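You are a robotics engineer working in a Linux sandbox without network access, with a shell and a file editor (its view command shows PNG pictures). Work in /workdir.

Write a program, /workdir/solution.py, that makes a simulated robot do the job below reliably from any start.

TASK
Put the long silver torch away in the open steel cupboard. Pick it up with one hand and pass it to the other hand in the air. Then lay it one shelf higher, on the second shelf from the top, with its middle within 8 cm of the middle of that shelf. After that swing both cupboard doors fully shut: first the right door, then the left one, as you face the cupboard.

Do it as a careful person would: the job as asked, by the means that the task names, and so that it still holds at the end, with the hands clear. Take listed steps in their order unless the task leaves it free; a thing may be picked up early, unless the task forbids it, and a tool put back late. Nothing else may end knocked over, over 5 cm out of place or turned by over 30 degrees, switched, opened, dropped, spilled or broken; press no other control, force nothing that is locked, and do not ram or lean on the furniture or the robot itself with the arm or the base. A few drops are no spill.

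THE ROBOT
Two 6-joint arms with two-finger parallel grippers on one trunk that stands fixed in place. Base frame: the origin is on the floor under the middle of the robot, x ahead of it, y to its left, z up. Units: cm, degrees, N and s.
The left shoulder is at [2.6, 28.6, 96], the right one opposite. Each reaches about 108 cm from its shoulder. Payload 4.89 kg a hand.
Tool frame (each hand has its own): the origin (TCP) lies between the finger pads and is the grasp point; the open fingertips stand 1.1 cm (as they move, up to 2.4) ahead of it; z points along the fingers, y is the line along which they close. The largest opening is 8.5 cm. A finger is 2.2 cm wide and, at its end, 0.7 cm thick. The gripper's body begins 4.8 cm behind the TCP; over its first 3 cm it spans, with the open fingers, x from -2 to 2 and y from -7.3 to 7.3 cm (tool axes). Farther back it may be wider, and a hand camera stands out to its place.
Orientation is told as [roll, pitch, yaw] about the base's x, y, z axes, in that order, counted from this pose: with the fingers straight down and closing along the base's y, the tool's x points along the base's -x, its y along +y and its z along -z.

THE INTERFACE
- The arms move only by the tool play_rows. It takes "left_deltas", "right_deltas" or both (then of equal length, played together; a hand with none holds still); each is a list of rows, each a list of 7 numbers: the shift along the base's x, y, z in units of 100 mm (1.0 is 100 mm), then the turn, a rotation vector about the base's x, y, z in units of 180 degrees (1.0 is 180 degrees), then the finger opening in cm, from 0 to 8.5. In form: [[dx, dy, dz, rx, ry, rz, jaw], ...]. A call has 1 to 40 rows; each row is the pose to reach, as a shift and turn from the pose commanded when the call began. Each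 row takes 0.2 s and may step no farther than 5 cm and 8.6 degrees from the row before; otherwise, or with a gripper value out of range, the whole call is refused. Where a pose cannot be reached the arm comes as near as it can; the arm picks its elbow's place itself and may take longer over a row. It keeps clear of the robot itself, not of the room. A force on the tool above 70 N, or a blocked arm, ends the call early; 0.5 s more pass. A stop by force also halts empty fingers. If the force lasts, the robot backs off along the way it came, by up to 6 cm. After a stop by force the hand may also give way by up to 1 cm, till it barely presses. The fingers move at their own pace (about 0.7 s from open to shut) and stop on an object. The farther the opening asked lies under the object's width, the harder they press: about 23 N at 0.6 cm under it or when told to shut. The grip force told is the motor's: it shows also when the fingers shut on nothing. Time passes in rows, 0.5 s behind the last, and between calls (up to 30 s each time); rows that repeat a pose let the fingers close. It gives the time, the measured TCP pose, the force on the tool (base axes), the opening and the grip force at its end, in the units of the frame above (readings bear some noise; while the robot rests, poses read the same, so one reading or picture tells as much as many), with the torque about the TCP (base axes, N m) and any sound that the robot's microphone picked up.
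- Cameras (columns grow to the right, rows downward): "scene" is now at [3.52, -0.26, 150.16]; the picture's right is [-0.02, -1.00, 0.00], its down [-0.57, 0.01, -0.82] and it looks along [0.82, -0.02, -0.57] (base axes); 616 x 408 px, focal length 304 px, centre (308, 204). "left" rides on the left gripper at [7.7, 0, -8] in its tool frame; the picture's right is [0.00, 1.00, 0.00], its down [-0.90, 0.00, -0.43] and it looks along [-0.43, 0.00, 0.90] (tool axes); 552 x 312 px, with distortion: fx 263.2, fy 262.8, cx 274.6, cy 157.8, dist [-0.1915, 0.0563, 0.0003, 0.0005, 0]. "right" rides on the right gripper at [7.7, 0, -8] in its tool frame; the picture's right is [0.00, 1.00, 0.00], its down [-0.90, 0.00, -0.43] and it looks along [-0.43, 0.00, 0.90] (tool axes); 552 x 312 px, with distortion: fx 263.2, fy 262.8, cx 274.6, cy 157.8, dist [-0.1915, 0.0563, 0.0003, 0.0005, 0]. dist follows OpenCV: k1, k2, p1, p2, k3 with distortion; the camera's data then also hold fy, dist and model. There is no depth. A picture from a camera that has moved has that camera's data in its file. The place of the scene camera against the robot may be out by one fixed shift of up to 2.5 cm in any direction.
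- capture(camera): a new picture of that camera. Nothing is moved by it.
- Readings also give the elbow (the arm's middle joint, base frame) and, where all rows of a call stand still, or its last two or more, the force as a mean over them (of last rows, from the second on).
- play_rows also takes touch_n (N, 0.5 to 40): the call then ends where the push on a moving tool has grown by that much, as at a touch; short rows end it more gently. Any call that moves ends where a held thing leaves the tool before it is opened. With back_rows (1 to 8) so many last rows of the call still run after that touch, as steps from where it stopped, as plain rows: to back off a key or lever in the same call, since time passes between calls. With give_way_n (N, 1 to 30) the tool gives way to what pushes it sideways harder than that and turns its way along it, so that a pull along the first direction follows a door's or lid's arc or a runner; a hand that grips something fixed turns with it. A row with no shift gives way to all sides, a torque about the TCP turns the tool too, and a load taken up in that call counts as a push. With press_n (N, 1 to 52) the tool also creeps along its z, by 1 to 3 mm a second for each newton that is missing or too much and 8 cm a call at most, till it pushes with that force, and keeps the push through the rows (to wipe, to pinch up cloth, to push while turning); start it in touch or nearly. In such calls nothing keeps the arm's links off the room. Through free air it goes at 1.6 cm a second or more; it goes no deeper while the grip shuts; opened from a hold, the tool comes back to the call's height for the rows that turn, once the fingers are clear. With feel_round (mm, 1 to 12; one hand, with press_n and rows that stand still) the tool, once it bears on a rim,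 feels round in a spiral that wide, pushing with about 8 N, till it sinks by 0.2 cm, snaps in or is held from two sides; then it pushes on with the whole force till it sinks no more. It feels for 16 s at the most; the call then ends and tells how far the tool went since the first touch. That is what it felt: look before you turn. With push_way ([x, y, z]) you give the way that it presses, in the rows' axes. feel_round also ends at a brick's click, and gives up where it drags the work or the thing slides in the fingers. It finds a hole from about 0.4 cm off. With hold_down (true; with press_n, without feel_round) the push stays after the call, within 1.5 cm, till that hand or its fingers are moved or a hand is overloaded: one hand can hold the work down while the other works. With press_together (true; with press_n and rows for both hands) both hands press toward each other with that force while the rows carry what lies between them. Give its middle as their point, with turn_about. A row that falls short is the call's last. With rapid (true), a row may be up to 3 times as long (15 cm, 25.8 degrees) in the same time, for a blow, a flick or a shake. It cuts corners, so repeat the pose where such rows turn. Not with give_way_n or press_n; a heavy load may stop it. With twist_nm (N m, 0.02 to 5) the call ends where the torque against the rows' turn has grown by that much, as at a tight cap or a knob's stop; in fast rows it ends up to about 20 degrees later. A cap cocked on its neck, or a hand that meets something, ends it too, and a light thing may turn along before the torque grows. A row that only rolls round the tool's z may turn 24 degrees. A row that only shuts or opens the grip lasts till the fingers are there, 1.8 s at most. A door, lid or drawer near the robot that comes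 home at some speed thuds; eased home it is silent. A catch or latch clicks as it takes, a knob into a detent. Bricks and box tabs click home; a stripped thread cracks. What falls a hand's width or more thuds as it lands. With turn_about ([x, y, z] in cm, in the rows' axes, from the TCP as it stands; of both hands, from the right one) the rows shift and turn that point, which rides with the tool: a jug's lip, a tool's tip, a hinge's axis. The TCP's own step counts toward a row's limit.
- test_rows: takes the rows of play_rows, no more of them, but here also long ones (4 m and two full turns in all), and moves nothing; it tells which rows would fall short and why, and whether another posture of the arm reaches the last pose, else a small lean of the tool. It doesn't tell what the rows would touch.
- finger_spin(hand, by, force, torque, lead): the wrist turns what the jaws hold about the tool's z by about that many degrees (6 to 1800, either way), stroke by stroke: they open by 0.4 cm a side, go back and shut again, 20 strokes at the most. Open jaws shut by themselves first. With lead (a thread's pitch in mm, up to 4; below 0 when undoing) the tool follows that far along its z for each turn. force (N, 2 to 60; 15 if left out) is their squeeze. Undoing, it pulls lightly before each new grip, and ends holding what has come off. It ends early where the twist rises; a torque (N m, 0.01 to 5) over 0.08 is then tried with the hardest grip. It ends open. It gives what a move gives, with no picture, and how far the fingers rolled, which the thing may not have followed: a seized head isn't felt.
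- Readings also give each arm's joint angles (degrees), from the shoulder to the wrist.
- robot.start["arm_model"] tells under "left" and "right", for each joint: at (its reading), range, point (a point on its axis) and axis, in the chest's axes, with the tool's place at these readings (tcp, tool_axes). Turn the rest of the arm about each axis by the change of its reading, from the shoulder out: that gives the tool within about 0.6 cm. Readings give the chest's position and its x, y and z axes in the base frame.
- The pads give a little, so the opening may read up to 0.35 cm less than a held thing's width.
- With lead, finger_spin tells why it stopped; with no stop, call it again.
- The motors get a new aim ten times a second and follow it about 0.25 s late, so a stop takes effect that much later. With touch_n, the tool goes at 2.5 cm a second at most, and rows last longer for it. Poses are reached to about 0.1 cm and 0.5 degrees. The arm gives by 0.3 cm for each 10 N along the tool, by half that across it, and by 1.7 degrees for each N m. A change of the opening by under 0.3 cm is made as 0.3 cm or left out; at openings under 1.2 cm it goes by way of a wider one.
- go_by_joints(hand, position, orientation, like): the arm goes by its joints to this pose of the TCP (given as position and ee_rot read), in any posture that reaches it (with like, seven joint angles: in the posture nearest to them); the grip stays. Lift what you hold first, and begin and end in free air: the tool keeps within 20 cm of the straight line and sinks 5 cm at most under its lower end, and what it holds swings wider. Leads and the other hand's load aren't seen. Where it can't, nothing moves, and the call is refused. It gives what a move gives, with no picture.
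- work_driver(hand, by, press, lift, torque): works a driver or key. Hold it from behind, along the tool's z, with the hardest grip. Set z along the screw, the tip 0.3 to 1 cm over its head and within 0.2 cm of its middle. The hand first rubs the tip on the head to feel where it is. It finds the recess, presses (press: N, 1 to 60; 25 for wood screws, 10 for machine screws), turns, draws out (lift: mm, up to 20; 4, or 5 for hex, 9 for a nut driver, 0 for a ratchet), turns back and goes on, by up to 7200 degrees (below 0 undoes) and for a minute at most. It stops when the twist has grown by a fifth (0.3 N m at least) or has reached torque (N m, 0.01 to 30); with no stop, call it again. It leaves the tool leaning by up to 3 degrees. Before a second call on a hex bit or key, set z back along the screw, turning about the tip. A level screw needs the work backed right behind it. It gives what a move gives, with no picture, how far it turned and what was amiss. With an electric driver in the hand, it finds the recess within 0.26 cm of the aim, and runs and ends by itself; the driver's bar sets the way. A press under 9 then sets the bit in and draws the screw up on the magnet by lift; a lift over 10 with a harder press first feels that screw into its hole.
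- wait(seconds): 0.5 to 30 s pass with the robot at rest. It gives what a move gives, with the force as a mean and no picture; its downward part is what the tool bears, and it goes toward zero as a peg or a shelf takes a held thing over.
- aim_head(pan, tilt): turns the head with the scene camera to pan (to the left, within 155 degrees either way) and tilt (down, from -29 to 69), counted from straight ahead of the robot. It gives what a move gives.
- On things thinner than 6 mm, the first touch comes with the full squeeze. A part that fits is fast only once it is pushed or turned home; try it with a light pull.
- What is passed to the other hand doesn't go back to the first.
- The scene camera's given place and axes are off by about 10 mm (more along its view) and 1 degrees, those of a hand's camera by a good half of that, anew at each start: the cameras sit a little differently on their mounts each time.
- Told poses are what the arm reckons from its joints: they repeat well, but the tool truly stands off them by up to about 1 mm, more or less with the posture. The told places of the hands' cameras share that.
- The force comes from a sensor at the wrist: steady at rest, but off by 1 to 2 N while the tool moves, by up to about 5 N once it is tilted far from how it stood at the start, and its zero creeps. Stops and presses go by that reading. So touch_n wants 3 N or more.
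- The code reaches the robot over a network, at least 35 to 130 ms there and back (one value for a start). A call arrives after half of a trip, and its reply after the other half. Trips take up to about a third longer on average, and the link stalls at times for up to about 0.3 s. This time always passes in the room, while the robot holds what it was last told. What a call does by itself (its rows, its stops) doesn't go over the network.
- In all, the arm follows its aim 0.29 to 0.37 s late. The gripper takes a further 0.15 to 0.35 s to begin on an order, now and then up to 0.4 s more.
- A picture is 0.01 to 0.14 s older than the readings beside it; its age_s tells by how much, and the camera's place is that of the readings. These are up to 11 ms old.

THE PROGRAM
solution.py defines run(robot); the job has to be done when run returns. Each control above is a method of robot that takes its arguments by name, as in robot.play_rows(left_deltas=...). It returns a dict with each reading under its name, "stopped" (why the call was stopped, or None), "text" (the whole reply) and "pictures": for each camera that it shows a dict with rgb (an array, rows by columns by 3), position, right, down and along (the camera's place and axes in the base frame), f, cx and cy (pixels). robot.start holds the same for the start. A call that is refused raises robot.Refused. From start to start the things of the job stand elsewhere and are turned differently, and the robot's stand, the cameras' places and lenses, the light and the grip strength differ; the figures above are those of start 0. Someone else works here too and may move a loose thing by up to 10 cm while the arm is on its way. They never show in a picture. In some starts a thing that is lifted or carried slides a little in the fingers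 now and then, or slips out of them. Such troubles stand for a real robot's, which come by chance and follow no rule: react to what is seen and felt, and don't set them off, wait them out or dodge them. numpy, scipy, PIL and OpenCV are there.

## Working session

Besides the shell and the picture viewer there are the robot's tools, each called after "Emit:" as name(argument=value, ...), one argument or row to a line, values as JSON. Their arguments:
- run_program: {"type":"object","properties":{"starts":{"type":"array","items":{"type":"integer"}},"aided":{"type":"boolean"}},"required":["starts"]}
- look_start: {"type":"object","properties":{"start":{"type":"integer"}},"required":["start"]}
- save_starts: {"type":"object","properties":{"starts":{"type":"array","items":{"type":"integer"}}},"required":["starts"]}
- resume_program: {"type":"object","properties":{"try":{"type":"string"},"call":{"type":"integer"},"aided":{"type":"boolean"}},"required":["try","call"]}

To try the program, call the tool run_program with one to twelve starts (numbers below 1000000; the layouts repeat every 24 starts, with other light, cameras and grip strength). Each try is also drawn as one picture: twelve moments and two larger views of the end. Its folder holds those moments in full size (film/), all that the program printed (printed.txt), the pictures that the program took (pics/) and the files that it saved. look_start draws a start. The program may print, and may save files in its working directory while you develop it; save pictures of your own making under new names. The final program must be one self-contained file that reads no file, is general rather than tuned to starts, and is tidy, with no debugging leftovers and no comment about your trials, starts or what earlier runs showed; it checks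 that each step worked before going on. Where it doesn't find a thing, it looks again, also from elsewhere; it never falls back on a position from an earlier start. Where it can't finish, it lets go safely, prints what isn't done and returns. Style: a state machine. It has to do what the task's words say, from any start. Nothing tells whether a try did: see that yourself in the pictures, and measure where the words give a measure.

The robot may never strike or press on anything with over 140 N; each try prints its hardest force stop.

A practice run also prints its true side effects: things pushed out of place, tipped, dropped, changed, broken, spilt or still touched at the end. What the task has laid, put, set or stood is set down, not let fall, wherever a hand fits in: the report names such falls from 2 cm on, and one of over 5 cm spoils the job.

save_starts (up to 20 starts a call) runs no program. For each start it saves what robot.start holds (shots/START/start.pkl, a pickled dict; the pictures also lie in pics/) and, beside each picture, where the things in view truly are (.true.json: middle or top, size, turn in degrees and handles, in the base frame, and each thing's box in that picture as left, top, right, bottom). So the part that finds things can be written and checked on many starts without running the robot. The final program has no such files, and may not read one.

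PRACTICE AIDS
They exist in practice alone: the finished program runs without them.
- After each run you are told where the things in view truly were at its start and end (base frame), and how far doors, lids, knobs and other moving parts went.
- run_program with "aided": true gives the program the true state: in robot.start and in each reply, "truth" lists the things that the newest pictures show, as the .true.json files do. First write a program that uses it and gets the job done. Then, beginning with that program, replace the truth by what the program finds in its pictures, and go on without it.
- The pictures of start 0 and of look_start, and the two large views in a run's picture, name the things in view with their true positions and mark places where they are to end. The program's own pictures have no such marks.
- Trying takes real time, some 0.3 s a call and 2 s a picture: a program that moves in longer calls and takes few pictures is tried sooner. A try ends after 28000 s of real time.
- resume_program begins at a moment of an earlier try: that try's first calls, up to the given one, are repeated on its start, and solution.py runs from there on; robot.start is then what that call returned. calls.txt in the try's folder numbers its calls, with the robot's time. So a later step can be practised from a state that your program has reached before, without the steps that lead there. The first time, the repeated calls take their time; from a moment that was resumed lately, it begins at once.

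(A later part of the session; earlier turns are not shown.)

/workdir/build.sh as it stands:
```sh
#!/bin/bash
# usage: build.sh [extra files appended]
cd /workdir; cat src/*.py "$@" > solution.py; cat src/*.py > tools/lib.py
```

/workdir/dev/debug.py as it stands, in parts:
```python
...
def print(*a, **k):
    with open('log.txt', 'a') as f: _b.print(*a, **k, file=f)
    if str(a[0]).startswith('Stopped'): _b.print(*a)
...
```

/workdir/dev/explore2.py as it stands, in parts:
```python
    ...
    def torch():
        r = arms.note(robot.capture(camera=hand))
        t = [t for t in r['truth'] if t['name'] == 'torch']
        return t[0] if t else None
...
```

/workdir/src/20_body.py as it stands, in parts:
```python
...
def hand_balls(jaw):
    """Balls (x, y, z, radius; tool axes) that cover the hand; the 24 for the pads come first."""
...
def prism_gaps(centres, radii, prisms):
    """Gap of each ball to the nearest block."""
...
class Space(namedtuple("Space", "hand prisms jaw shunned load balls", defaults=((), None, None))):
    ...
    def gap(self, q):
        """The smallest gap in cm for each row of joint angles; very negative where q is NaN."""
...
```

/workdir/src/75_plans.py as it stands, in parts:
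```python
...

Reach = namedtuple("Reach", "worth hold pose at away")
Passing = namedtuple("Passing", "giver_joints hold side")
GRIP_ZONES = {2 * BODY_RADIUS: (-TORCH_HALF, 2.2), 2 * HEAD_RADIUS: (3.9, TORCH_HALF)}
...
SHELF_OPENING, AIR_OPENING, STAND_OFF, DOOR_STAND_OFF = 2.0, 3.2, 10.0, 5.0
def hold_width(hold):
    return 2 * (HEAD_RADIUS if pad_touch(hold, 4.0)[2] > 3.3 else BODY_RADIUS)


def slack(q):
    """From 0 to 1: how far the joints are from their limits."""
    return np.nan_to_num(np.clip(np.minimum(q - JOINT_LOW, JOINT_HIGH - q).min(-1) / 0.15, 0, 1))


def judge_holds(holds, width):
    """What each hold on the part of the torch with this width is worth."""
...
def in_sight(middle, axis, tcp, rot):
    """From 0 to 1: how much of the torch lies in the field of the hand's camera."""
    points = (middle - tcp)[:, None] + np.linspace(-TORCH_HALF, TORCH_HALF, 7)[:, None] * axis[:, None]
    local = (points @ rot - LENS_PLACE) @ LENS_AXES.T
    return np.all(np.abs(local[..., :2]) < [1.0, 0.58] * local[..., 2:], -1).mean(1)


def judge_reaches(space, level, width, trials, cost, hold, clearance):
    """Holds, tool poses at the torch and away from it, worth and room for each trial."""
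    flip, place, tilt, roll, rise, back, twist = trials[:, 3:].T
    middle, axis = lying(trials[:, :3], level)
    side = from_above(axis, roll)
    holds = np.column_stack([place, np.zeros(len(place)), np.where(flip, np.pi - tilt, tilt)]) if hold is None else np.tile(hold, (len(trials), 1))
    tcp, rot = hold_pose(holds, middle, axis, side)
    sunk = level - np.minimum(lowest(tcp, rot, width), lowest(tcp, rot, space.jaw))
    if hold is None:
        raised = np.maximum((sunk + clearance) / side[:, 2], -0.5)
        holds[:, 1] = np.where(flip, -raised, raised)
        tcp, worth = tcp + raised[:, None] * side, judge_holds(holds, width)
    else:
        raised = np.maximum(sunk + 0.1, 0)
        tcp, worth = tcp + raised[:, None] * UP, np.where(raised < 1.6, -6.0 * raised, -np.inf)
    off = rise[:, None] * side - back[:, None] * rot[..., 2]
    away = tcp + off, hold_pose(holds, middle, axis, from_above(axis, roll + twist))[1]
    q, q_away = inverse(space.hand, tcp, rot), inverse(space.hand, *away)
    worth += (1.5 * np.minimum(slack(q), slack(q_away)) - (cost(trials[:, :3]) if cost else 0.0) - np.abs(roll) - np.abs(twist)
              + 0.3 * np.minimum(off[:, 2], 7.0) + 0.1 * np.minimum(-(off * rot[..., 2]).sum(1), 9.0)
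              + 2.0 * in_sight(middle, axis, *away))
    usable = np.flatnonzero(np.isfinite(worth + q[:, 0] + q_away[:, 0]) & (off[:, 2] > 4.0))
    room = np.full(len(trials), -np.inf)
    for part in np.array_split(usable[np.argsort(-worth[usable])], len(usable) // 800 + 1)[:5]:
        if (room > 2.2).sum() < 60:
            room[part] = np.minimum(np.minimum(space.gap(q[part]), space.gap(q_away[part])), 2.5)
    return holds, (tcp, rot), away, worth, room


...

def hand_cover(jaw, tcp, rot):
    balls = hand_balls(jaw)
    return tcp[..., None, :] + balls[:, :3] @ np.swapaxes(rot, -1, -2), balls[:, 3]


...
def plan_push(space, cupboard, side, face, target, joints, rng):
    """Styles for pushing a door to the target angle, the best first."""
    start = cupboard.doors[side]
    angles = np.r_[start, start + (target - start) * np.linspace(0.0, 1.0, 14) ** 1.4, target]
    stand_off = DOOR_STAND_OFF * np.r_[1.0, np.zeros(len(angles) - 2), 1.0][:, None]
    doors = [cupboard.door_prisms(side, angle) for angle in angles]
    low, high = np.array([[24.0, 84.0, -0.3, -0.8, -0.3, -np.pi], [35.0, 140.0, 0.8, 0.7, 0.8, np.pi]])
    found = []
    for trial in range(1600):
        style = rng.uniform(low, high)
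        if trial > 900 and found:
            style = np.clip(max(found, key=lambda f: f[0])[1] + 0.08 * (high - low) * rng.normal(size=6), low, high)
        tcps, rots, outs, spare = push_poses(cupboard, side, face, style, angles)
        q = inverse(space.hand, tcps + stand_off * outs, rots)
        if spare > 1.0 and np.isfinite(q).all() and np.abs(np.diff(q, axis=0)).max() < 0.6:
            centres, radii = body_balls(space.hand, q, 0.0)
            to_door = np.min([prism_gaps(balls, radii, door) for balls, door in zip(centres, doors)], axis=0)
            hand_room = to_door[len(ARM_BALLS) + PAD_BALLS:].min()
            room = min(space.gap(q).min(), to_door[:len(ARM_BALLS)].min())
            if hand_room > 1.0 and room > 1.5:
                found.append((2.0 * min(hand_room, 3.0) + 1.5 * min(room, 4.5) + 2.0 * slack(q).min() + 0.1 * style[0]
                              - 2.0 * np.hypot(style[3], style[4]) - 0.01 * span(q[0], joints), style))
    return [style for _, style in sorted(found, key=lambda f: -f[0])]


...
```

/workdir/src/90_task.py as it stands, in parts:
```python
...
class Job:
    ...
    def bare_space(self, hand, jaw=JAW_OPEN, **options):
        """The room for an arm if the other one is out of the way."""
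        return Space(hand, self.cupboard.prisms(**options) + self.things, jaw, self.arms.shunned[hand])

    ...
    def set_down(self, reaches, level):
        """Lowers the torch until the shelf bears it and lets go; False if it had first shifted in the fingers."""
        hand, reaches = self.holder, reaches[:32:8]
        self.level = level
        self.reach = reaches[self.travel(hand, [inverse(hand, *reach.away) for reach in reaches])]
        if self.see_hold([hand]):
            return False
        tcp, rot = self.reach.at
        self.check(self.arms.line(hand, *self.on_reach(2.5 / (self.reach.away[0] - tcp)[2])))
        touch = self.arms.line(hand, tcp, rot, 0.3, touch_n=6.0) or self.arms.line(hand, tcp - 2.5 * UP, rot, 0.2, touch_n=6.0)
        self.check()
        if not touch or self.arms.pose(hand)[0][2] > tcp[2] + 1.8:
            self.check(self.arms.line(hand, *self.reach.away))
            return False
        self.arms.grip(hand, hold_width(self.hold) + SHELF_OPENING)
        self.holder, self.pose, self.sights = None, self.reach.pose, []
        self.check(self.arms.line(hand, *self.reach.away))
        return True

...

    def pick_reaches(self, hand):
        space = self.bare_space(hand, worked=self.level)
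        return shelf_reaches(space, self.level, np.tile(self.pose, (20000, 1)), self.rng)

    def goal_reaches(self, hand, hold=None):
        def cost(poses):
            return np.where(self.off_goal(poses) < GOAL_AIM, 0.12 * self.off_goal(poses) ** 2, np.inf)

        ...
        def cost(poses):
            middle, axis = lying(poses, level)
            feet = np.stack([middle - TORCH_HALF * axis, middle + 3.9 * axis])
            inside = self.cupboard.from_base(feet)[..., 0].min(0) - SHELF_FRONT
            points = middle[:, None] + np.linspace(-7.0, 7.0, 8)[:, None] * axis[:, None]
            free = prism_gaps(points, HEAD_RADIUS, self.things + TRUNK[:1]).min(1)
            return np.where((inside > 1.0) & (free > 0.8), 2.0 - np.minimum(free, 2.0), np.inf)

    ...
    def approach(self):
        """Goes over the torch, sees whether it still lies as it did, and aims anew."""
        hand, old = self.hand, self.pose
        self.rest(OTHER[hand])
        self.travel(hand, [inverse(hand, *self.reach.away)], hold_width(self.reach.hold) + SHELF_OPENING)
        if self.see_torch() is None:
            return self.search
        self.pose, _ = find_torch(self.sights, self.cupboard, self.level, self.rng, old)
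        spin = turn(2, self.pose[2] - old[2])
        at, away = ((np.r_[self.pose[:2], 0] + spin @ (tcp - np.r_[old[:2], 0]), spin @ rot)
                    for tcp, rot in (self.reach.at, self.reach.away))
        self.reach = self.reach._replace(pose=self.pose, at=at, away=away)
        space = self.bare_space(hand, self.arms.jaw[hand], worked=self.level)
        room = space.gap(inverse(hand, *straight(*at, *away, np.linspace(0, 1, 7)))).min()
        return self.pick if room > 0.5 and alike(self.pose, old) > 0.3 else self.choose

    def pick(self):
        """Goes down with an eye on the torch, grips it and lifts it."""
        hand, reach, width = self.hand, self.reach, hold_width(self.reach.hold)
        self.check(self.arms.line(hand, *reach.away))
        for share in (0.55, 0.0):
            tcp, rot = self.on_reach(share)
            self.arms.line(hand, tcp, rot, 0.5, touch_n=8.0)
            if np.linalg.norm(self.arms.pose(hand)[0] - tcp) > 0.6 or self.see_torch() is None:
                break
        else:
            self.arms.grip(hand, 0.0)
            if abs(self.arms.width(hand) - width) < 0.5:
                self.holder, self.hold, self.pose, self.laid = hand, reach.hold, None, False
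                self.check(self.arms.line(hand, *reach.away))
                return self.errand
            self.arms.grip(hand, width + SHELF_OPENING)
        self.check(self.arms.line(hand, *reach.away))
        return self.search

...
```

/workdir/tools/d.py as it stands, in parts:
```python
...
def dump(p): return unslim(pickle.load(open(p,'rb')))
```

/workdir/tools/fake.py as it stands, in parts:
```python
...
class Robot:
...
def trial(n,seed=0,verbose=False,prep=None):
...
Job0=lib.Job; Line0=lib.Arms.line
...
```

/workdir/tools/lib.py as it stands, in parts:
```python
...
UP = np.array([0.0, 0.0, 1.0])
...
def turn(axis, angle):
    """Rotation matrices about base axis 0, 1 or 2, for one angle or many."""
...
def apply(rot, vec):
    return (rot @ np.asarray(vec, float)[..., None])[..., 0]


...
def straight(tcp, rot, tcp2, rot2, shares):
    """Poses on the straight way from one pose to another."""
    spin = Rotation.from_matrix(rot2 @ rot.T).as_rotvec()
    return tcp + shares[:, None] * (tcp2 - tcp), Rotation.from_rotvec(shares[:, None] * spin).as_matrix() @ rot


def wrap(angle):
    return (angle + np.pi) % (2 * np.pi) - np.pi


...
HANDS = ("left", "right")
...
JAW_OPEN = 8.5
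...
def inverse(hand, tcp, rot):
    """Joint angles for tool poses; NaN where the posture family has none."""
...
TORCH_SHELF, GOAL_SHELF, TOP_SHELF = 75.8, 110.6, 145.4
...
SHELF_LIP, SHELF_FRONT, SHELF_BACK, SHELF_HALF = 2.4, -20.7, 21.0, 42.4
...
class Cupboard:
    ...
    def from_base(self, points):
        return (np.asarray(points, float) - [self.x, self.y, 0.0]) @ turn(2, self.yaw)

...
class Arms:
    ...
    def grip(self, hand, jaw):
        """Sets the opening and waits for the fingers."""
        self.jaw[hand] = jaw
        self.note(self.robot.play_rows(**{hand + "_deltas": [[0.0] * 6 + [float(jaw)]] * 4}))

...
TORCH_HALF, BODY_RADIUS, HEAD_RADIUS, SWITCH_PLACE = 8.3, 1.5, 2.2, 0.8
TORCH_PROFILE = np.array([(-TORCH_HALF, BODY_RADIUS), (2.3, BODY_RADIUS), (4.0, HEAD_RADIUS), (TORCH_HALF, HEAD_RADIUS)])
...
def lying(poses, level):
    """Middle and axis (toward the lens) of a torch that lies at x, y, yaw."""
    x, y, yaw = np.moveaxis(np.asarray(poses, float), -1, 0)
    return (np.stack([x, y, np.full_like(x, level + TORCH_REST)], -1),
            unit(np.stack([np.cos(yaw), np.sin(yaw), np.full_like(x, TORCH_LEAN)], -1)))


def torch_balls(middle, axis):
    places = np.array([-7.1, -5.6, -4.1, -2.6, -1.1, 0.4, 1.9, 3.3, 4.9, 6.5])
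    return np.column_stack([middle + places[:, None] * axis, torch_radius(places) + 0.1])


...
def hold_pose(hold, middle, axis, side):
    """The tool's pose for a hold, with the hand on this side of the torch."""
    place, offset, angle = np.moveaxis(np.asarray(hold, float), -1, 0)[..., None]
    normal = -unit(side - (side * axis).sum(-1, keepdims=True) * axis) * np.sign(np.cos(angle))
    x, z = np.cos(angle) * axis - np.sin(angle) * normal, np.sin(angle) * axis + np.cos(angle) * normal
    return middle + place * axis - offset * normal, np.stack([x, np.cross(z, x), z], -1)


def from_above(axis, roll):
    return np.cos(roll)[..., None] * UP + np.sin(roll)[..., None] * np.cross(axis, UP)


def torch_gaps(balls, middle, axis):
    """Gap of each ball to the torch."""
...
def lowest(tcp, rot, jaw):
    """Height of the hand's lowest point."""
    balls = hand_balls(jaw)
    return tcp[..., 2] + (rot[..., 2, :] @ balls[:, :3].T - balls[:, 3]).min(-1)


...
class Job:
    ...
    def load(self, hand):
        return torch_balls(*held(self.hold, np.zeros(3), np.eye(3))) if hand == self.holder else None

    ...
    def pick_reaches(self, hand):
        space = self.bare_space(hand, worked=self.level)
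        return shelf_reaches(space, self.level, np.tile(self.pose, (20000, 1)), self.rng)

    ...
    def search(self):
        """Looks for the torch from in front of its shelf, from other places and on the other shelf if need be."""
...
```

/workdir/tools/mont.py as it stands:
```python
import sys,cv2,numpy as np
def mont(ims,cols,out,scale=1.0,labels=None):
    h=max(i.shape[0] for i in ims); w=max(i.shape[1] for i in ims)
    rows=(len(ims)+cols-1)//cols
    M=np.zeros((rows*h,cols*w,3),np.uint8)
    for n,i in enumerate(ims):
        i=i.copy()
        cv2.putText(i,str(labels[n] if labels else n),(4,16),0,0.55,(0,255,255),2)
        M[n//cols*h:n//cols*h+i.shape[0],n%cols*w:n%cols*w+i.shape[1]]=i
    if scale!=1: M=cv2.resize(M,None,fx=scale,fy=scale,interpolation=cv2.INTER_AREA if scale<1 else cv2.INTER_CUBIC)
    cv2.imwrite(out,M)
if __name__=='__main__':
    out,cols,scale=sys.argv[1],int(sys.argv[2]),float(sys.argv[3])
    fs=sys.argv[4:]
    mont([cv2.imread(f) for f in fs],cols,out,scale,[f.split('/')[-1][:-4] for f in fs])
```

Emit:
run_program(
  starts=[51,52,53,54,55,56,57,58,59,60,61,62],
  aided=true,
)

```text
start 51: the program ran to its end; ended at 241 s after 102 calls; force stops 0; side effects: none; picture: runs/016_start51/film.png
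truly, at the start (base frame, cm): torch middle [96.9, -25.0, 78.1], turned -124.0 degrees; second supply cupboard shelf top [103.5, -5.0, 110.6], turned -90.0 degrees; right supply cupboard door middle [58.8, -50.2, 92.0], turned to 100.0 degrees (shut 0.0, open 105.0); left supply cupboard door middle [58.8, 40.2, 92.0], turned to 100.0 degrees (shut 0.0, open 105.0)
truly, at the end (base frame, cm): torch middle [101.7, -4.9, 112.6], turned -34.0 degrees; second supply cupboard shelf top [103.5, -5.0, 110.6], turned -90.0 degrees; right supply cupboard door middle [80.7, -26.2, 92.0], turned to -0.0 degrees (shut 0.0, open 105.0); left supply cupboard door middle [80.7, 16.2, 92.0], turned to -0.0 degrees (shut 0.0, open 105.0)
truly, parts that move: right supply cupboard door turns from 0 (shut) to 105 (open) degrees: 100 at the start, 0 to 100 on the way, -0 at the end; left supply cupboard door turns from 0 (shut) to 105 (open) degrees: 100 at the start, -0 to 100 on the way, -0 at the end

start 52: the program ran to its end; ended at 377 s after 153 calls; force stops 0; side effects: none; picture: runs/016_start52/film.png
truly, at the start (base frame, cm): torch middle [102.5, 23.0, 78.1], turned 143.0 degrees; second supply cupboard shelf top [98.5, 30.0, 110.6], turned -90.0 degrees; right supply cupboard door middle [53.8, -15.2, 92.0], turned to 100.0 degrees (shut 0.0, open 105.0); left supply cupboard door middle [53.8, 75.2, 92.0], turned to 100.0 degrees (shut 0.0, open 105.0)
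truly, at the end (base frame, cm): torch middle [97.3, 30.5, 112.7], turned -36.0 degrees; second supply cupboard shelf top [98.5, 30.0, 110.6], turned -90.0 degrees; right supply cupboard door middle [75.7, 8.8, 92.0], turned to -0.0 degrees (shut 0.0, open 105.0); left supply cupboard door middle [75.7, 51.2, 92.0], turned to -0.0 degrees (shut 0.0, open 105.0)
truly, parts that move: right supply cupboard door turns from 0 (shut) to 105 (open) degrees: 100 at the start, 0 to 105 on the way, -0 at the end; left supply cupboard door turns from 0 (shut) to 105 (open) degrees: 100 at the start, -0 to 100 on the way, -0 at the end

start 53: the program ran to its end; ended at 242 s after 106 calls; force stops 0; side effects: none; picture: runs/016_start53/film.png
truly, at the start (base frame, cm): torch middle [84.4, 0.7, 78.0], turned 14.0 degrees; second supply cupboard shelf top [98.5, 5.0, 110.6], turned -90.0 degrees; right supply cupboard door middle [53.8, -40.2, 92.0], turned to 100.0 degrees (shut 0.0, open 105.0); left supply cupboard door middle [53.8, 50.2, 92.0], turned to 100.0 degrees (shut 0.0, open 105.0)
truly, at the end (base frame, cm): torch middle [96.7, 4.7, 112.7], turned -180.0 degrees; right supply cupboard door middle [75.7, -16.2, 92.0], turned to -0.0 degrees (shut 0.0, open 105.0); left supply cupboard door middle [75.7, 26.2, 92.0], turned to -0.0 degrees (shut 0.0, open 105.0)
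truly, parts that move: right supply cupboard door turns from 0 (shut) to 105 (open) degrees: 100 at the start, 0 to 100 on the way, -0 at the end; left supply cupboard door turns from 0 (shut) to 105 (open) degrees: 100 at the start, -0 to 100 on the way, -0 at the end

start 54: the program ran to its end; ended at 311 s after 130 calls; force stops 0; side effects: none; picture: runs/016_start54/film.png
truly, at the start (base frame, cm): torch middle [96.9, 18.6, 78.1], turned 0.0 degrees; second supply cupboard shelf top [98.5, 10.0, 110.6], turned -90.0 degrees; right supply cupboard door middle [53.8, -35.2, 92.0], turned to 100.0 degrees (shut 0.0, open 105.0); left supply cupboard door middle [53.8, 55.2, 92.0], turned to 100.0 degrees (shut 0.0, open 105.0)
truly, at the end (base frame, cm): torch middle [97.3, 10.8, 112.7], turned -161.0 degrees; right supply cupboard door middle [75.7, -11.2, 92.0], turned to -0.0 degrees (shut 0.0, open 105.0); left supply cupboard door middle [75.7, 31.2, 92.0], turned to -0.0 degrees (shut 0.0, open 105.0)
truly, parts that move: right supply cupboard door turns from 0 (shut) to 105 (open) degrees: 100 at the start, 0 to 100 on the way, -0 at the end; left supply cupboard door turns from 0 (shut) to 105 (open) degrees: 100 at the start, -0 to 100 on the way, -0 at the end

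start 55: the program ran to its end; ended at 296 s after 118 calls; force stops 0; side effects: none; picture: runs/016_start55/film.png
truly, at the start (base frame, cm): torch middle [78.8, 11.9, 78.1], turned 180.0 degrees; second supply cupboard shelf top [93.5, 0.0, 110.6], turned -90.0 degrees; right supply cupboard door middle [48.8, -45.2, 92.0], turned to 100.0 degrees (shut 0.0, open 105.0); left supply cupboard door middle [48.8, 45.2, 92.0], turned to 100.0 degrees (shut 0.0, open 105.0)
truly, at the end (base frame, cm): torch middle [92.9, 1.5, 112.7], turned 10.0 degrees; second supply cupboard shelf top [93.5, 0.0, 110.6], turned -90.0 degrees; right supply cupboard door middle [70.7, -21.2, 92.0], turned to -0.0 degrees (shut 0.0, open 105.0); left supply cupboard door middle [70.7, 21.2, 92.0], turned to -0.0 degrees (shut 0.0, open 105.0)
truly, parts that move: right supply cupboard door turns from 0 (shut) to 105 (open) degrees: 100 at the start, 0 to 100 on the way, -0 at the end; left supply cupboard door turns from 0 (shut) to 105 (open) degrees: 100 at the start, -0 to 100 on the way, -0 at the end

start 56: the program ran to its end; ended at 248 s after 104 calls; force stops 0; side effects: none; picture: runs/016_start56/film.png
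truly, at the start (base frame, cm): torch middle [103.9, 5.2, 78.1], turned -162.0 degrees; second supply cupboard shelf top [103.5, -5.0, 110.6], turned -90.0 degrees; right supply cupboard door middle [58.8, -50.2, 92.0], turned to 100.0 degrees (shut 0.0, open 105.0); left supply cupboard door middle [58.8, 40.2, 92.0], turned to 100.0 degrees (shut 0.0, open 105.0)
truly, at the end (base frame, cm): torch middle [101.1, -6.5, 112.6], turned 33.0 degrees; right supply cupboard door middle [80.7, -26.2, 92.0], turned to -0.0 degrees (shut 0.0, open 105.0); left supply cupboard door middle [80.7, 16.2, 92.0], turned to -0.0 degrees (shut 0.0, open 105.0)
truly, parts that move: right supply cupboard door turns from 0 (shut) to 105 (open) degrees: 100 at the start, 0 to 100 on the way, -0 at the end; left supply cupboard door turns from 0 (shut) to 105 (open) degrees: 100 at the start, -0 to 100 on the way, -0 at the end

start 57: the program ran to its end; ended at 406 s after 161 calls; force stops 0; side effects: none; picture: runs/016_start57/film.png
truly, at the start (base frame, cm): torch middle [103.5, -4.8, 78.1], turned -118.0 degrees; second supply cupboard shelf top [98.5, 0.0, 110.6], turned -90.0 degrees; right supply cupboard door middle [53.8, -45.2, 92.0], turned to 100.0 degrees (shut 0.0, open 105.0); left supply cupboard door middle [53.8, 45.2, 92.0], turned to 100.0 degrees (shut 0.0, open 105.0)
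truly, at the end (base frame, cm): torch middle [97.3, 0.4, 112.4], turned -34.0 degrees; second supply cupboard shelf top [98.5, 0.0, 110.6], turned -90.0 degrees; right supply cupboard door middle [75.7, -21.2, 92.0], turned to -0.0 degrees (shut 0.0, open 105.0); left supply cupboard door middle [75.7, 21.2, 92.0], turned to -0.0 degrees (shut 0.0, open 105.0)
truly, parts that move: right supply cupboard door turns from 0 (shut) to 105 (open) degrees: 100 at the start, 0 to 100 on the way, -0 at the end; left supply cupboard door turns from 0 (shut) to 105 (open) degrees: 100 at the start, -0 to 100 on the way, -0 at the end

start 58: the program ran to its end; ended at 297 s after 124 calls; force stops 0; side effects: none; picture: runs/016_start58/film.png
truly, at the start (base frame, cm): torch middle [99.0, 1.0, 78.1], turned -12.0 degrees; second supply cupboard shelf top [98.5, 0.0, 110.6], turned -90.0 degrees; right supply cupboard door middle [53.8, -45.2, 92.0], turned to 100.0 degrees (shut 0.0, open 105.0); left supply cupboard door middle [53.8, 45.2, 92.0], turned to 100.0 degrees (shut 0.0, open 105.0)
truly, at the end (base frame, cm): torch middle [97.7, 0.0, 112.7], turned -171.0 degrees; second supply cupboard shelf top [98.5, 0.0, 110.6], turned -90.0 degrees; right supply cupboard door middle [75.7, -21.2, 92.0], turned to -0.0 degrees (shut 0.0, open 105.0); left supply cupboard door middle [75.7, 21.2, 92.0], turned to -0.0 degrees (shut 0.0, open 105.0)
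truly, parts that move: right supply cupboard door turns from 0 (shut) to 105 (open) degrees: 100 at the start, 0 to 100 on the way, -0 at the end; left supply cupboard door turns from 0 (shut) to 105 (open) degrees: 100 at the start, -0 to 100 on the way, -0 at the end

start 59: the program ran to its end; ended at 288 s after 121 calls; force stops 0; side effects: none; picture: runs/016_start59/film.png
truly, at the start (base frame, cm): torch middle [85.5, -0.8, 78.1], turned 167.0 degrees; second supply cupboard shelf top [98.5, 0.0, 110.6], turned -90.0 degrees; right supply cupboard door middle [53.8, -45.2, 92.0], turned to 100.0 degrees (shut 0.0, open 105.0); left supply cupboard door middle [53.8, 45.2, 92.0], turned to 100.0 degrees (shut 0.0, open 105.0)
truly, at the end (base frame, cm): torch middle [97.4, -0.3, 112.6], turned -47.0 degrees; second supply cupboard shelf top [98.5, 0.0, 110.6], turned -90.0 degrees; right supply cupboard door middle [75.7, -21.2, 92.0], turned to -0.0 degrees (shut 0.0, open 105.0); left supply cupboard door middle [75.7, 21.2, 92.0], turned to -0.0 degrees (shut 0.0, open 105.0)
truly, parts that move: right supply cupboard door turns from 0 (shut) to 105 (open) degrees: 100 at the start, 0 to 100 on the way, -0 at the end; left supply cupboard door turns from 0 (shut) to 105 (open) degrees: 100 at the start, -0 to 100 on the way, -0 at the end

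start 60: the program ran to its end; ended at 248 s after 104 calls; force stops 0; side effects: none; picture: runs/016_start60/film.png
truly, at the start (base frame, cm): torch middle [81.4, 18.7, 78.1], turned 113.0 degrees; second supply cupboard shelf top [98.5, -5.0, 110.6], turned -90.0 degrees; right supply cupboard door middle [53.8, -50.2, 92.0], turned to 100.0 degrees (shut 0.0, open 105.0); left supply cupboard door middle [53.8, 40.2, 92.0], turned to 100.0 degrees (shut 0.0, open 105.0)
truly, at the end (base frame, cm): torch middle [95.8, -4.8, 112.7], turned -36.0 degrees; second supply cupboard shelf top [98.5, -5.0, 110.6], turned -90.0 degrees; right supply cupboard door middle [75.7, -26.2, 92.0], turned to -0.0 degrees (shut 0.0, open 105.0); left supply cupboard door middle [75.7, 16.2, 92.0], turned to -0.0 degrees (shut 0.0, open 105.0)
truly, parts that move: right supply cupboard door turns from 0 (shut) to 105 (open) degrees: 100 at the start, 0 to 100 on the way, -0 at the end; left supply cupboard door turns from 0 (shut) to 105 (open) degrees: 100 at the start, -0 to 100 on the way, -0 at the end

start 61: the program ran to its end; ended at 284 s after 116 calls; force stops 0; side effects: none; picture: runs/016_start61/film.png
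truly, at the start (base frame, cm): torch middle [97.2, -4.0, 78.1], turned 102.0 degrees; second supply cupboard shelf top [98.5, 0.0, 110.6], turned -90.0 degrees; right supply cupboard door middle [53.8, -45.2, 92.0], turned to 100.0 degrees (shut 0.0, open 105.0); left supply cupboard door middle [53.8, 45.2, 92.0], turned to 100.0 degrees (shut 0.0, open 105.0)
truly, at the end (base frame, cm): torch middle [97.1, 0.2, 112.8], turned 1.0 degrees; right supply cupboard door middle [75.7, -21.2, 92.0], turned to -0.0 degrees (shut 0.0, open 105.0); left supply cupboard door middle [75.7, 21.2, 92.0], turned to -0.0 degrees (shut 0.0, open 105.0)
truly, parts that move: right supply cupboard door turns from 0 (shut) to 105 (open) degrees: 100 at the start, 0 to 100 on the way, -0 at the end; left supply cupboard door turns from 0 (shut) to 105 (open) degrees: 100 at the start, -0 to 100 on the way, -0 at the end

start 62: the program ran to its end; ended at 246 s after 108 calls; force stops 0; side effects: none; picture: runs/016_start62/film.png
truly, at the start (base frame, cm): torch middle [87.5, 10.5, 78.1], turned -90.0 degrees; second supply cupboard shelf top [103.5, 5.0, 110.6], turned -90.0 degrees; right supply cupboard door middle [58.8, -40.2, 92.0], turned to 100.0 degrees (shut 0.0, open 105.0); left supply cupboard door middle [58.8, 50.2, 92.0], turned to 100.0 degrees (shut 0.0, open 105.0)
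truly, at the end (base frame, cm): torch middle [102.3, 6.3, 112.8], turned 5.0 degrees; second supply cupboard shelf top [103.5, 5.0, 110.6], turned -90.0 degrees; right supply cupboard door middle [80.7, -16.2, 92.0], turned to -0.0 degrees (shut 0.0, open 105.0); left supply cupboard door middle [80.7, 26.2, 92.0], turned to -0.0 degrees (shut 0.0, open 105.0)
truly, parts that move: right supply cupboard door turns from 0 (shut) to 105 (open) degrees: 100 at the start, 0 to 100 on the way, -0 at the end; left supply cupboard door turns from 0 (shut) to 105 (open) degrees: 100 at the start, -0 to 100 on the way, -0 at the end
```

```bash
cd /workdir && cat > tools/sum.py <<'EOF'
import sys,glob,re
for f in sorted(glob.glob(f'/workdir/runs/{sys.argv[1]}_*/log.txt')):
    t=open(f).read().split('\n'); st=[l.split()[1] for l in t if l.startswith('[')]
    short={'survey':'','search':'S','choose':'c','widen':'W','approach':'a','pick':'P','relay':'R','offer':'O','take_over':'T','lay':'L','review':'v','shut_door':'D','withdraw':'w','recover':'!','park':'K','give_up':'X'}
    sc=[float(re.search(r'score (\S+)',l).group(1)) for l in t if 'find_torch' in l and 'alike' not in l]
    print(f.split('/')[-2][4:],''.join(short[s] for s in st),'search',sc,'clicks',sum('click' in l for l in t),'thuds',sum('thud' in l for l in t))
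    for l in t:
        if re.search('TROUBLE|SHORT|OFF|PRESS|Stopped|REFUSED',l): print('    ',l.strip()[:170])
EOF
python tools/sum.py 016
```

```text
start51 ScaPOTLvDDw search [15.1] clicks 2 thuds 0
start52 ScWcaPRvcaPOTLvDDw search [17.0] clicks 2 thuds 0
start53 ScaPOTLvDDw search [9.9] clicks 2 thuds 0
start54 ScaPOOTLvSDDw search [12.9, 5.6] clicks 2 thuds 0
start55 ScaPOTLvDDw search [10.4] clicks 2 thuds 0
start56 ScaPOTLvDDw search [12.5] clicks 2 thuds 0
start57 ScaPScaPO!ScaPOTLvDDw search [14.3, 2.4, 10.3, 6.2] clicks 2 thuds 0
     TROUBLE Slipped
start58 ScaPOTLvDDw search [16.1] clicks 2 thuds 0
start59 ScaPScaPOTLvDDw search [19.1, 7.1] clicks 2 thuds 0
start60 ScaPOTLvDDw search [14.4] clicks 2 thuds 0
start61 ScaScaPOTLvDDw search [8.4, 9.7] clicks 2 thuds 0
start62 ScaPOTLvDDw search [12.2] clicks 2 thuds 0
```

```bash
cd /workdir && grep -v "SOUND\|cupboard\|stopped" runs/016_start54/log.txt | sed -n '9,24p' | cut -c1-170; echo; grep -v "SOUND\|cupboard" runs/016_start57/log.txt | sed -n '3,34p' | cut -c1-170; echo;  grep -v "SOUND\|cupboard" runs/016_start61/log.txt | sed -n '3,9p' | cut -c1-170
```

```text
[56] pick hand=right holder=None
   find_torch#3 n1 [96.99 18.35] 0.2 score 19.5 alike 1.00 | true ([96.9, 18.6, 78.1], 0.0, 0)
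   find_torch#4 n1 [96.77 18.44] 0.0 score 21.8 alike 0.99 | true ([96.9, 18.6, 78.1], 0.0, 0)
      grip right 2.9 [[-0.8, 0.4, 6.2], [1.4, -0.5, 1.6]]
[77] offer hand=right holder=right
   find_hold#5 [-5.23 1.38 45|b1.1 -5.4..-3.3] -> [-3.78 1.51 53|b0.8 -3.6..-2.0] score 17.8 | true [-3.84 1.52 53|b0.8 -3.6..-2.1] 0.9
   passing [6.43 -0.28 223|b2.1 4.7..7.7] [43.92  9.38 94.11]
[104] offer hand=right holder=right
   find_hold#6 [-3.78 1.51 53|b0.8 -3.6..-2.0] -> [-3.73 1.54 53|b0.7 -3.5..-2.0] score 27.0 | true [-3.83 1.53 53|b0.8 -3.6..-2.0] 0.8
   passing [6.12 -0.02 222|b2.3 4.6..7.6] [43.92  9.38 94.11]
[114] take_over hand=right holder=right
      grip left 4.27 [[-0.1, -0.2, 3.5], [1.0, 0.9, 3.8]]
   find_hold#7 [6.12 -0.02 222|b2.3 4.6..7.6] -> [6.04 -0.18 221|b2.2 4.4..7.3] score 18.1 | true [6.05 0.03 221|b2.4 4.6..7.5] 0.7
[131] lay hand=left holder=left
   find_hold#8 [6.04 -0.18 221|b2.2 4.4..7.3] -> [6.29 -0.16 223|b2.2 4.6..7.6] score 4.5 | true [6.13 0.13 222|b2.5 4.8..7.7] 0.2
[190] review hand=left holder=None

   find_torch#1 n1 [103.54  -4.9 ] -118.0 score 14.3  | true ([103.5, -4.8, 78.1], -118.0, 0)
[24] choose hand=left holder=None
   reach right 19.0 [0.38 -1.56 213|b1.0 -1.5..0.7] offer
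[24] approach hand=right holder=None
   find_torch#2 n1 [103.58  -4.99] -118.4 score 14.0 alike 1.00 | true ([103.5, -4.8, 78.1], -118.0, 0)
   find_torch#2 n2 [103.59  -4.97] -118.4 score 27.9 alike 1.00 | true ([103.5, -4.8, 78.1], -118.0, 0)
[67] pick hand=right holder=None
   find_torch#3 n1 [103.65  -5.02] -118.0 score 21.9 alike 1.00 | true ([103.5, -4.8, 78.1], -118.0, 0)
   find_torch#4 n1 [100.42  -8.71] -134.5 score 3.0 alike 0.00 | true ([98.8, -9.8, 78.0], -133.0, 36)
[87] search hand=right holder=None
   find_torch#5 n1 [ 99.09 -10.04] -136.7 score 2.4  | true ([98.8, -9.8, 78.0], -133.0, 36)
   find_torch#6 n2 [ 98.99 -10.26] -136.1 score 10.3  | true ([98.8, -9.8, 78.0], -133.0, 36)
[108] choose hand=right holder=None
   reach right 18.6 [-4.34 -1.13 219|b1.4 -6.7..-3.8] offer
[108] approach hand=right holder=None
   find_torch#7 n1 [ 99.03 -10.08] -134.5 score 7.4 alike 0.96 | true ([98.8, -9.8, 78.0], -133.0, 36)
   find_torch#7 n3 [ 98.98 -10.2 ] -135.6 score 16.3 alike 1.00 | true ([98.8, -9.8, 78.0], -133.0, 36)
[136] pick hand=right holder=None
   find_torch#8 n1 [ 99.02 -10.06] -135.4 score 10.9 alike 0.99 | true ([98.8, -9.8, 78.0], -133.0, 36)
   find_torch#9 n1 [ 99.05 -10.05] -134.7 score 10.4 alike 0.98 | true ([98.8, -9.8, 78.0], -133.0, 36)
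      grip right 3.0 [[-2.1, -1.7, 1.6], [-0.5, 0.1, 1.6]]
[159] offer hand=right holder=right
      stopped: row 13 (right hand): the held thing left the tool; the commanded | t 167.0
   TROUBLE Slipped 
[169] recover hand=right holder=right
[169] search hand=right holder=None
   find_torch#10 n1 [102.3    7.68] -130.1 score 6.2  | true ([101.6, 7.9, 77.7], -127.0, 108)
[181] choose hand=right holder=None
   reach right 22.3 [6.32 -0.48 221|b1.9 4.4..7.4] offer
[181] approach hand=right holder=None
   find_torch#11 n1 [101.92   7.52] -129.7 score 16.3 alike 0.94 | true ([101.6, 7.9, 77.7], -127.0, 108)
   find_torch#11 n2 [101.98   7.55] -130.0 score 21.0 alike 0.96 | true ([101.6, 7.9, 77.7], -127.0, 108)

   find_torch#1 n1 [96.7  -3.86] 99.0 score 8.4  | true ([97.2, -4.0, 78.1], 102.0, 0)
[22] choose hand=left holder=None
   reach left 22.3 [6.63 -0.36 221|b2.0 4.9..7.8] offer
[22] approach hand=left holder=None
   find_torch#2 n1 [102.72   0.17] 93.6 score 21.8 alike 0.00 | true ([102.4, 0.2, 77.8], 90.0, 72)
[48] search hand=left holder=None
   find_torch#3 n1 [102.73   0.14] 92.4 score 9.7  | true ([102.4, 0.2, 77.8], 90.0, 72)
```

```bash
cd /workdir/tools && cat > errs.py <<'EOF'
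from d import *
import glob
rows=[]
for f in sorted(sum((glob.glob(f'/workdir/runs/{r}_*/*.pkl') for r in sys.argv[1:]),[])):
    a,out,true=pickle.load(open(f,'rb')); tag=f.split('start')[1][:-4]
    if not true: continue
    if 'hold' in f:
        p,t=np.array(out[0]),np.array(true[4]); e=np.array(a[3],float)
        rows.append(('h%d'%len(a[0]),tag,np.abs(p-t)*[1,1,57.3],out[1],np.abs(e-t)*[1,1,57.3]))
    else:
        (p,sc),exp=out; y=np.radians(true[1]); d=np.array(p[:2])-true[0][:2]
        rows.append(('s' if exp is None else 'r',tag,np.abs([d@[np.cos(y),np.sin(y)],d@[-np.sin(y),np.cos(y)],np.degrees(wrap(p[2]-y))]),sc,np.zeros(3)))
for k in 'sr':
    R=[r for r in rows if r[0]==k]; E=np.array([r[2] for r in R]); print(k,len(R),*np.percentile(E,[50,90],axis=0),'score',np.percentile([r[3] for r in R],[0,5,25,50]))
    print('   ',[(r[1][:5],r[2].round(1).tolist(),round(float(r[3]),1)) for r in R if (r[2]>[0.8,0.8,5]).any()])
for k in ('h2','h3'):
    R=[r for r in rows if r[0]==k]; E=np.array([r[2] for r in R]); print(k,len(R),*np.percentile(E,[50,90],axis=0),'expected',*np.percentile([r[4] for r in R],[50,90],axis=0))
    print('   ',[(r[1][:5],r[2].round(1).tolist(),round(float(r[3]),1)) for r in R if (r[2]>[0.7,0.7,5]).any()])
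EOF
python errs.py 014 015 016
```

```text
s 34 [0.15 0.22 1.29] [0.31 0.43 2.92] score [ 2.38  4.85  9.79 13.86]
    [('44/01', [0.8, 0.8, 1.3], 19.2)]
r 117 [0.13 0.15 0.68] [0.39 0.36 2.88] score [ 2.96  8.11 13.99 16.49]
    [('57/04', [1.9, 0.4, 1.5], 3.0)]
h2 26 [0.12 0.27 1.26] [0.27 0.46 3.84] expected [0.1  0.2  0.75] [0.24 0.47 2.82]
    [('48/07', [0.1, 0.5, 5.9], 9.1)]
h3 47 [0.08 0.07 0.63] [0.18 0.32 4.38] expected [0.08 0.09 0.85] [0.29 0.32 4.79]
    [('47/06', [0.1, 0.4, 5.3], 7.5), ('49/06', [0.0, 0.6, 6.0], 27.8), ('50/06', [0.2, 0.7, 4.1], 12.2), ('55/05', [0.1, 0.0, 6.9], 19.2), ('59/08', [0.1, 0.0, 6.2], 18.4)]
```

```bash
cd /workdir/tools && cat > moved.py <<'EOF'
import sys,pickle,time,multiprocessing as mp
from fake import *
def cases(n,count):
    r=Robot(n); rng=np.random.default_rng(n); out=[]
    for _ in range(4000):
        a=rng.uniform(0,6.283); p=r.pose+np.r_[rng.uniform(6,10)*np.array([np.cos(a),np.sin(a)]),rng.uniform(-.3,.3)]
        m,ax=lying(p,TORCH_SHELF); b=torch_balls(m,ax); c=r.cup.from_base(b[:,:3])
        if c[:,0].min()>SHELF_FRONT-1 and c[:,0].max()<SHELF_BACK-3 and np.abs(c[:,1]).max()<SHELF_HALF-3 and prism_gaps(b[:,:3],b[:,3],r.things).min()>0.5: out.append(p)
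        if len(out)==count: break
    return out
def one(job):
    n,p=job; r=Robot(n); j=Job0(r); j.cupboard,j.things,j.pose=r.cup,list(r.things),p
    w={h:j.pick_reaches(h) for h in HANDS}; b=torch_balls(*lying(p,TORCH_SHELF))
    return n,p,[round(w[h][0].worth) if w[h] else 0 for h in HANDS],r.cup.from_base([*p[:2],0])[:2],prism_gaps(b[:,:3],b[:,3],r.things).min()
if __name__=='__main__':
    jobs=[(n,p) for n in range(24) for p in cases(n,int(sys.argv[1]))]
    with mp.Pool(2) as pool: res=pool.map(one,jobs,4)
    pickle.dump(res,open('/tmp/moved.pkl','wb'))
    bad=[r for r in res if not any(r[2])]; print(len(bad),'of',len(res),'unreachable; one hand only',sum(sum(map(bool,r[2]))==1 for r in res))
    for n,p,w,c,g in bad: print(n,p[:2],round(np.degrees(p[2])),'on shelf',c,'gap',round(float(g),1))
EOF
export OMP_NUM_THREADS=1 OPENBLAS_NUM_THREADS=1; time python moved.py 10
```

```text
22 of 240 unreachable; one hand only 65
0 [103.9  -1.2] -92 on shelf [ 5.4 -1.2] gap 8.0
7 [88.  14.2] 179 on shelf [-5.5 14.2] gap 2.4
8 [113.2   8.3] -154 on shelf [ 9.7 13.3] gap 2.3
9 [112.8  -4.5] -101 on shelf [14.3 -4.5] gap 15.8
9 [105.5 -14.5] -101 on shelf [  7.  -14.5] gap 11.2
9 [110.7 -11.3] -111 on shelf [ 12.2 -11.3] gap 15.7
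12 [83.1 25.2] 98 on shelf [-15.4  30.2] gap 0.8
12 [81.7 27.7] 102 on shelf [-16.8  32.7] gap 1.6
12 [83.4 24.6] 96 on shelf [-15.1  29.6] gap 0.8
13 [103.4 -11.1] 113 on shelf [  4.9 -11.1] gap 6.6
13 [100.3 -11.4] 93 on shelf [  1.8 -11.4] gap 1.8
13 [ 98.9 -13.8] 103 on shelf [  0.4 -13.8] gap 0.9
13 [105.5  -6.2] 100 on shelf [ 7.  -6.2] gap 8.9
16 [103.5  -5.5] -82 on shelf [ 5.  -5.5] gap 15.2
17 [92.2 13.9] 170 on shelf [-6.3 13.9] gap 1.5
19 [108.    4.3] -80 on shelf [ 4.5 -0.7] gap 12.0
19 [107.2  14. ] -79 on shelf [3.7 9. ] gap 2.3
19 [106.8   7.1] -73 on shelf [3.3 2.1] gap 9.4
20 [120.3  40.4] 146 on shelf [11.8 10.4] gap 2.9
20 [110.2  40.6] 124 on shelf [ 1.7 10.6] gap 0.7
20 [115.5  25.9] 122 on shelf [ 7.  -4.1] gap 11.1
20 [116.8  40.5] 131 on shelf [ 8.3 10.5] gap 1.4
real	3m48.174s
user	7m10.179s
sys	0m16.297s
```

```bash
cd /workdir && python - <<'EOF'
def sub(p,*pairs):
    s=open(p).read()
    for a,b in pairs:
        assert a in s,(p,a); s=s.replace(a,b)
    open(p,'w').write(s)
s=open('src/75_plans.py').read()
a=s.index('def judge_reaches('); b=s.index('def hand_cover(')
s=s[:a]+'''def hand_room(jaw, tcp, rot, middle, axis):
    """The smallest gap between the hand and the torch."""
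    back = np.swapaxes(rot, -1, -2)
    return torch_gaps(hand_balls(jaw), apply(back, middle - tcp), apply(back, axis)).min(-1)


def gripped(trials, level):
    """Middle and axis of the torch once the fingers have turned it into line with them."""
    middle, axis = lying(trials[..., :3], level)
    turned = apply(turn(2, trials[..., 10]), axis)
    return middle + (trials[..., 4] + trials[..., 11])[..., None] * (axis - turned), turned


def judge_reaches(space, level, width, trials, cost, hold, clearance):
    """Holds, tool poses at the torch and away from it, worth and room for each trial.

    A trial is the torch's pose; the way round of the hand, its place on the torch, its tilt and its roll; the rise,
    retreat and twist that take it away; and its skew to the torch, with the pivot of that from its place.
    """
    flip, place, tilt, roll, rise, back, twist, skew, _ = trials[:, 3:].T
    middle, axis = gripped(trials, level)
    side = from_above(axis, roll)
    holds = np.column_stack([place, np.zeros(len(place)), np.where(flip, np.pi - tilt, tilt)])
    if hold is not None:
        holds[:] = hold
    tcp, rot = hold_pose(holds, middle, axis, side)
    sunk = level - np.minimum(lowest(tcp, rot, width), lowest(tcp, rot, space.jaw))
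    if hold is None:
        raised = np.maximum((sunk + clearance) / side[:, 2], -0.5)
        holds[:, 1] = np.where(flip, -raised, raised)
        tcp, worth = tcp + raised[:, None] * side, judge_holds(holds, width)
    else:
        raised = np.maximum(sunk + 0.1, 0)
        tcp, worth = tcp + raised[:, None] * UP, np.where(raised < 1.6, -6.0 * raised, -np.inf)
    off = rise[:, None] * side - back[:, None] * rot[..., 2]
    away = tcp + off, hold_pose(holds, middle, axis, from_above(axis, roll + twist))[1]
    q, q_away = inverse(space.hand, tcp, rot), inverse(space.hand, *away)
    worth += 1.5 * np.minimum(slack(q), slack(q_away)) + 2.0 * in_sight(middle, axis, *away)
    worth += 0.3 * np.minimum(off[:, 2], 7.0) + 0.1 * np.minimum(-(off * rot[..., 2]).sum(1), 9.0)
    worth -= np.abs(roll) + np.abs(twist) + 4.0 * np.abs(skew) + (cost(trials[:, :3]) if cost else 0.0)
    usable = np.flatnonzero(np.isfinite(worth + q[:, 0] + q_away[:, 0]) & (off[:, 2] > 4.0))
    room = np.full(len(trials), -np.inf)
    for part in np.array_split(usable[np.argsort(-worth[usable])], len(usable) // 800 + 1)[:5]:
        if (room > 2.2).sum() < 60:
            room[part] = np.minimum(np.minimum(space.gap(q[part]), space.gap(q_away[part])), 2.5)
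            if skew.any():
                past = hand_room(space.jaw, tcp[part], rot[part], *lying(trials[part, :3], level))
                swept = prism_gaps(middle[part, None] + TORCH_PROFILE[:, :1] * axis[part, None], HEAD_RADIUS, space.prisms)
                room[part] = np.minimum.reduce([room[part], 3.0 * past, 1.5 + swept.min(1)])
    return holds, (tcp, rot), away, worth, room


def shelf_reaches(space, level, poses, rng, cost=None, hold=None, clearance=0.25, skew=0.0):
    """Ways for a hand to be at a lying torch, in any hold or the given one; the best first.

    With a function that tells their cost, poses near those given are tried too.
    With a skew, the hand may stand turned to the torch by up to that angle.
    """
    found = []
    for width in GRIP_ZONES if hold is None else [hold_width(hold)]:
        opened = space._replace(jaw=min(width + SHELF_OPENING + 4.0 * skew, JAW_OPEN))
        first, last = GRIP_ZONES[width]
        high = np.array([last, 1.15, 0.55 + 0.4 * skew, 6.0, 9.0, 0.6, skew, 2.5 * skew])
        low = np.r_[first, -high[1:3], 0.0, 2.0, -high[5:]]
        spread = np.r_[np.array([8.0, 16.0, 1.5]) * bool(cost), 0.0, high - low]
        trials = np.column_stack([poses, rng.integers(2, size=len(poses)), rng.uniform(low, high, (len(poses), len(low)))])
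        for scatter in (0.12, 0.08, 0.05, 0.03, None):
            holds, at, away, worth, room = judge_reaches(opened, level, width, trials, cost, hold, clearance)
            order = np.argsort(-worth - (6.0 if skew else 3.0) * room)[:min(np.isfinite(room).sum(), 100)]
            if scatter is None or not len(order) or (len(trials) == len(poses) and (room > 2.2).sum() >= 60):
                break
            trials = np.tile(trials[order], (30, 1))
            trials[len(order):] += scatter * spread * rng.normal(size=trials[len(order):].shape)
            trials[:, 4:] = np.clip(trials[:, 4:], low, high)
        for i in order[:50]:
            tcps, rots = straight(at[0][i], at[1][i], away[0][i], away[1][i], np.linspace(0, 1, 7))
            spare = opened.gap(inverse(space.hand, tcps, rots)).min()
            middle, axis = lying(trials[i, :3], level)
            past = hand_room(opened.jaw, tcps, rots, middle, axis).min()
            before, after = torch_balls(middle, axis), torch_balls(*gripped(trials[i], level))
            swept = prism_gaps(after[:, :3] + (tcps - tcps[0])[:, None], after[:, 3], space.prisms).min()
            need = min(prism_gaps(before[:, :3], before[:, 3], space.prisms).min(), 0.5) - 0.2 if hold is None else 1.0
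            if spare > 0.8 and past > 0.3 and swept > need:
                found.append(Reach(worth[i] + 2.0 * min(spare, 2.5) + min(past, 0.9) + min(swept, 2.0), holds[i],
                                   opened.jaw, trials[i, :3], (tcps[0], rots[0]), (tcps[-1], rots[-1])))
    return sorted(found, key=lambda reach: -reach.worth)


'''+s[b:]
s=s.replace('"worth hold pose at away"','"worth hold jaw pose at away"').replace("hand_room = to_door","palm_room = to_door").replace("if hand_room > 1.0","if palm_room > 1.0").replace("min(hand_room, 3.0)","min(palm_room, 3.0)")
open('src/75_plans.py','w').write(s)
sub('src/90_task.py',('''    def pick_reaches(self, hand):
        space = self.bare_space(hand, worked=self.level)
        return shelf_reaches(space, self.level, np.tile(self.pose, (20000, 1)), self.rng)
''','''    def pick_reaches(self, hand, skew=0.0):
        space = self.bare_space(hand, worked=self.level)
        return shelf_reaches(space, self.level, np.tile(self.pose, (60000 if skew else 20000, 1)), self.rng, skew=skew)
'''),("hold_width(self.reach.hold) + SHELF_OPENING)","self.reach.jaw)"),("self.arms.grip(hand, width + SHELF_OPENING)","self.arms.grip(hand, reach.jaw)"),
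("self.arms.grip(hand, hold_width(self.hold) + SHELF_OPENING)","self.arms.grip(hand, self.reach.jaw)"))
EOF
./build.sh; cd tools; cat > moved2.py <<'EOF'
from moved import *
def two(job):
    n,p=job; r=Robot(n); j=Job0(r); j.cupboard,j.things,j.pose=r.cup,list(r.things),p; out=[]
    for skew in map(float,sys.argv[1:]):
        w={h:j.pick_reaches(h,skew) for h in HANDS}; out.append([round(w[h][0].worth) if w[h] else 0 for h in HANDS])
    return out
if __name__=='__main__':
    bad=[r for r in pickle.load(open('/tmp/moved.pkl','rb')) if not any(r[2])]
    with mp.Pool(2) as pool: res=pool.map(two,[r[:2] for r in bad],1)
    for (n,p,w,c,g),o in zip(bad,res): print(n,p[:2],round(np.degrees(p[2])),'gap',round(float(g),1),o)
EOF
export OMP_NUM_THREADS=1 OPENBLAS_NUM_THREADS=1; time python moved2.py 0.3 0.6 0.9
```

```text
0 [103.9  -1.2] -92 gap 8.0 [[0, 19], [0, 19], [13, 19]]
7 [88.  14.2] 179 gap 2.4 [[0, 0], [16, 15], [16, 16]]
8 [113.2   8.3] -154 gap 2.3 [[0, 0], [0, 0], [0, 0]]
9 [112.8  -4.5] -101 gap 15.8 [[0, 0], [0, 0], [0, 0]]
9 [105.5 -14.5] -101 gap 11.2 [[0, 18], [0, 19], [0, 19]]
9 [110.7 -11.3] -111 gap 15.7 [[0, 13], [0, 14], [0, 15]]
12 [83.1 25.2] 98 gap 0.8 [[0, 0], [0, 14], [13, 15]]
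12 [81.7 27.7] 102 gap 1.6 [[0, 0], [0, 15], [15, 16]]
12 [83.4 24.6] 96 gap 0.8 [[0, 0], [0, 0], [0, 0]]
13 [103.4 -11.1] 113 gap 6.6 [[14, 19], [18, 20], [18, 20]]
13 [100.3 -11.4] 93 gap 1.8 [[16, 15], [17, 17], [17, 19]]
13 [ 98.9 -13.8] 103 gap 0.9 [[19, 20], [20, 21], [20, 21]]
13 [105.5  -6.2] 100 gap 8.9 [[0, 0], [0, 15], [0, 18]]
16 [103.5  -5.5] -82 gap 15.2 [[0, 18], [0, 19], [13, 20]]
17 [92.2 13.9] 170 gap 1.5 [[0, 0], [16, 16], [17, 16]]
19 [108.    4.3] -80 gap 12.0 [[0, 0], [16, 0], [18, 0]]
19 [107.2  14. ] -79 gap 2.3 [[14, 0], [19, 0], [20, 0]]
19 [106.8   7.1] -73 gap 9.4 [[19, 0], [20, 0], [20, 0]]
20 [120.3  40.4] 146 gap 2.9 [[0, 0], [0, 0], [0, 0]]
20 [110.2  40.6] 124 gap 0.7 [[19, 0], [20, 0], [20, 0]]
20 [115.5  25.9] 122 gap 11.1 [[19, 0], [20, 0], [20, 0]]
20 [116.8  40.5] 131 gap 1.4 [[0, 0], [0, 0], [0, 0]]
real	2m37.757s
user	4m34.565s
sys	0m27.794s
```

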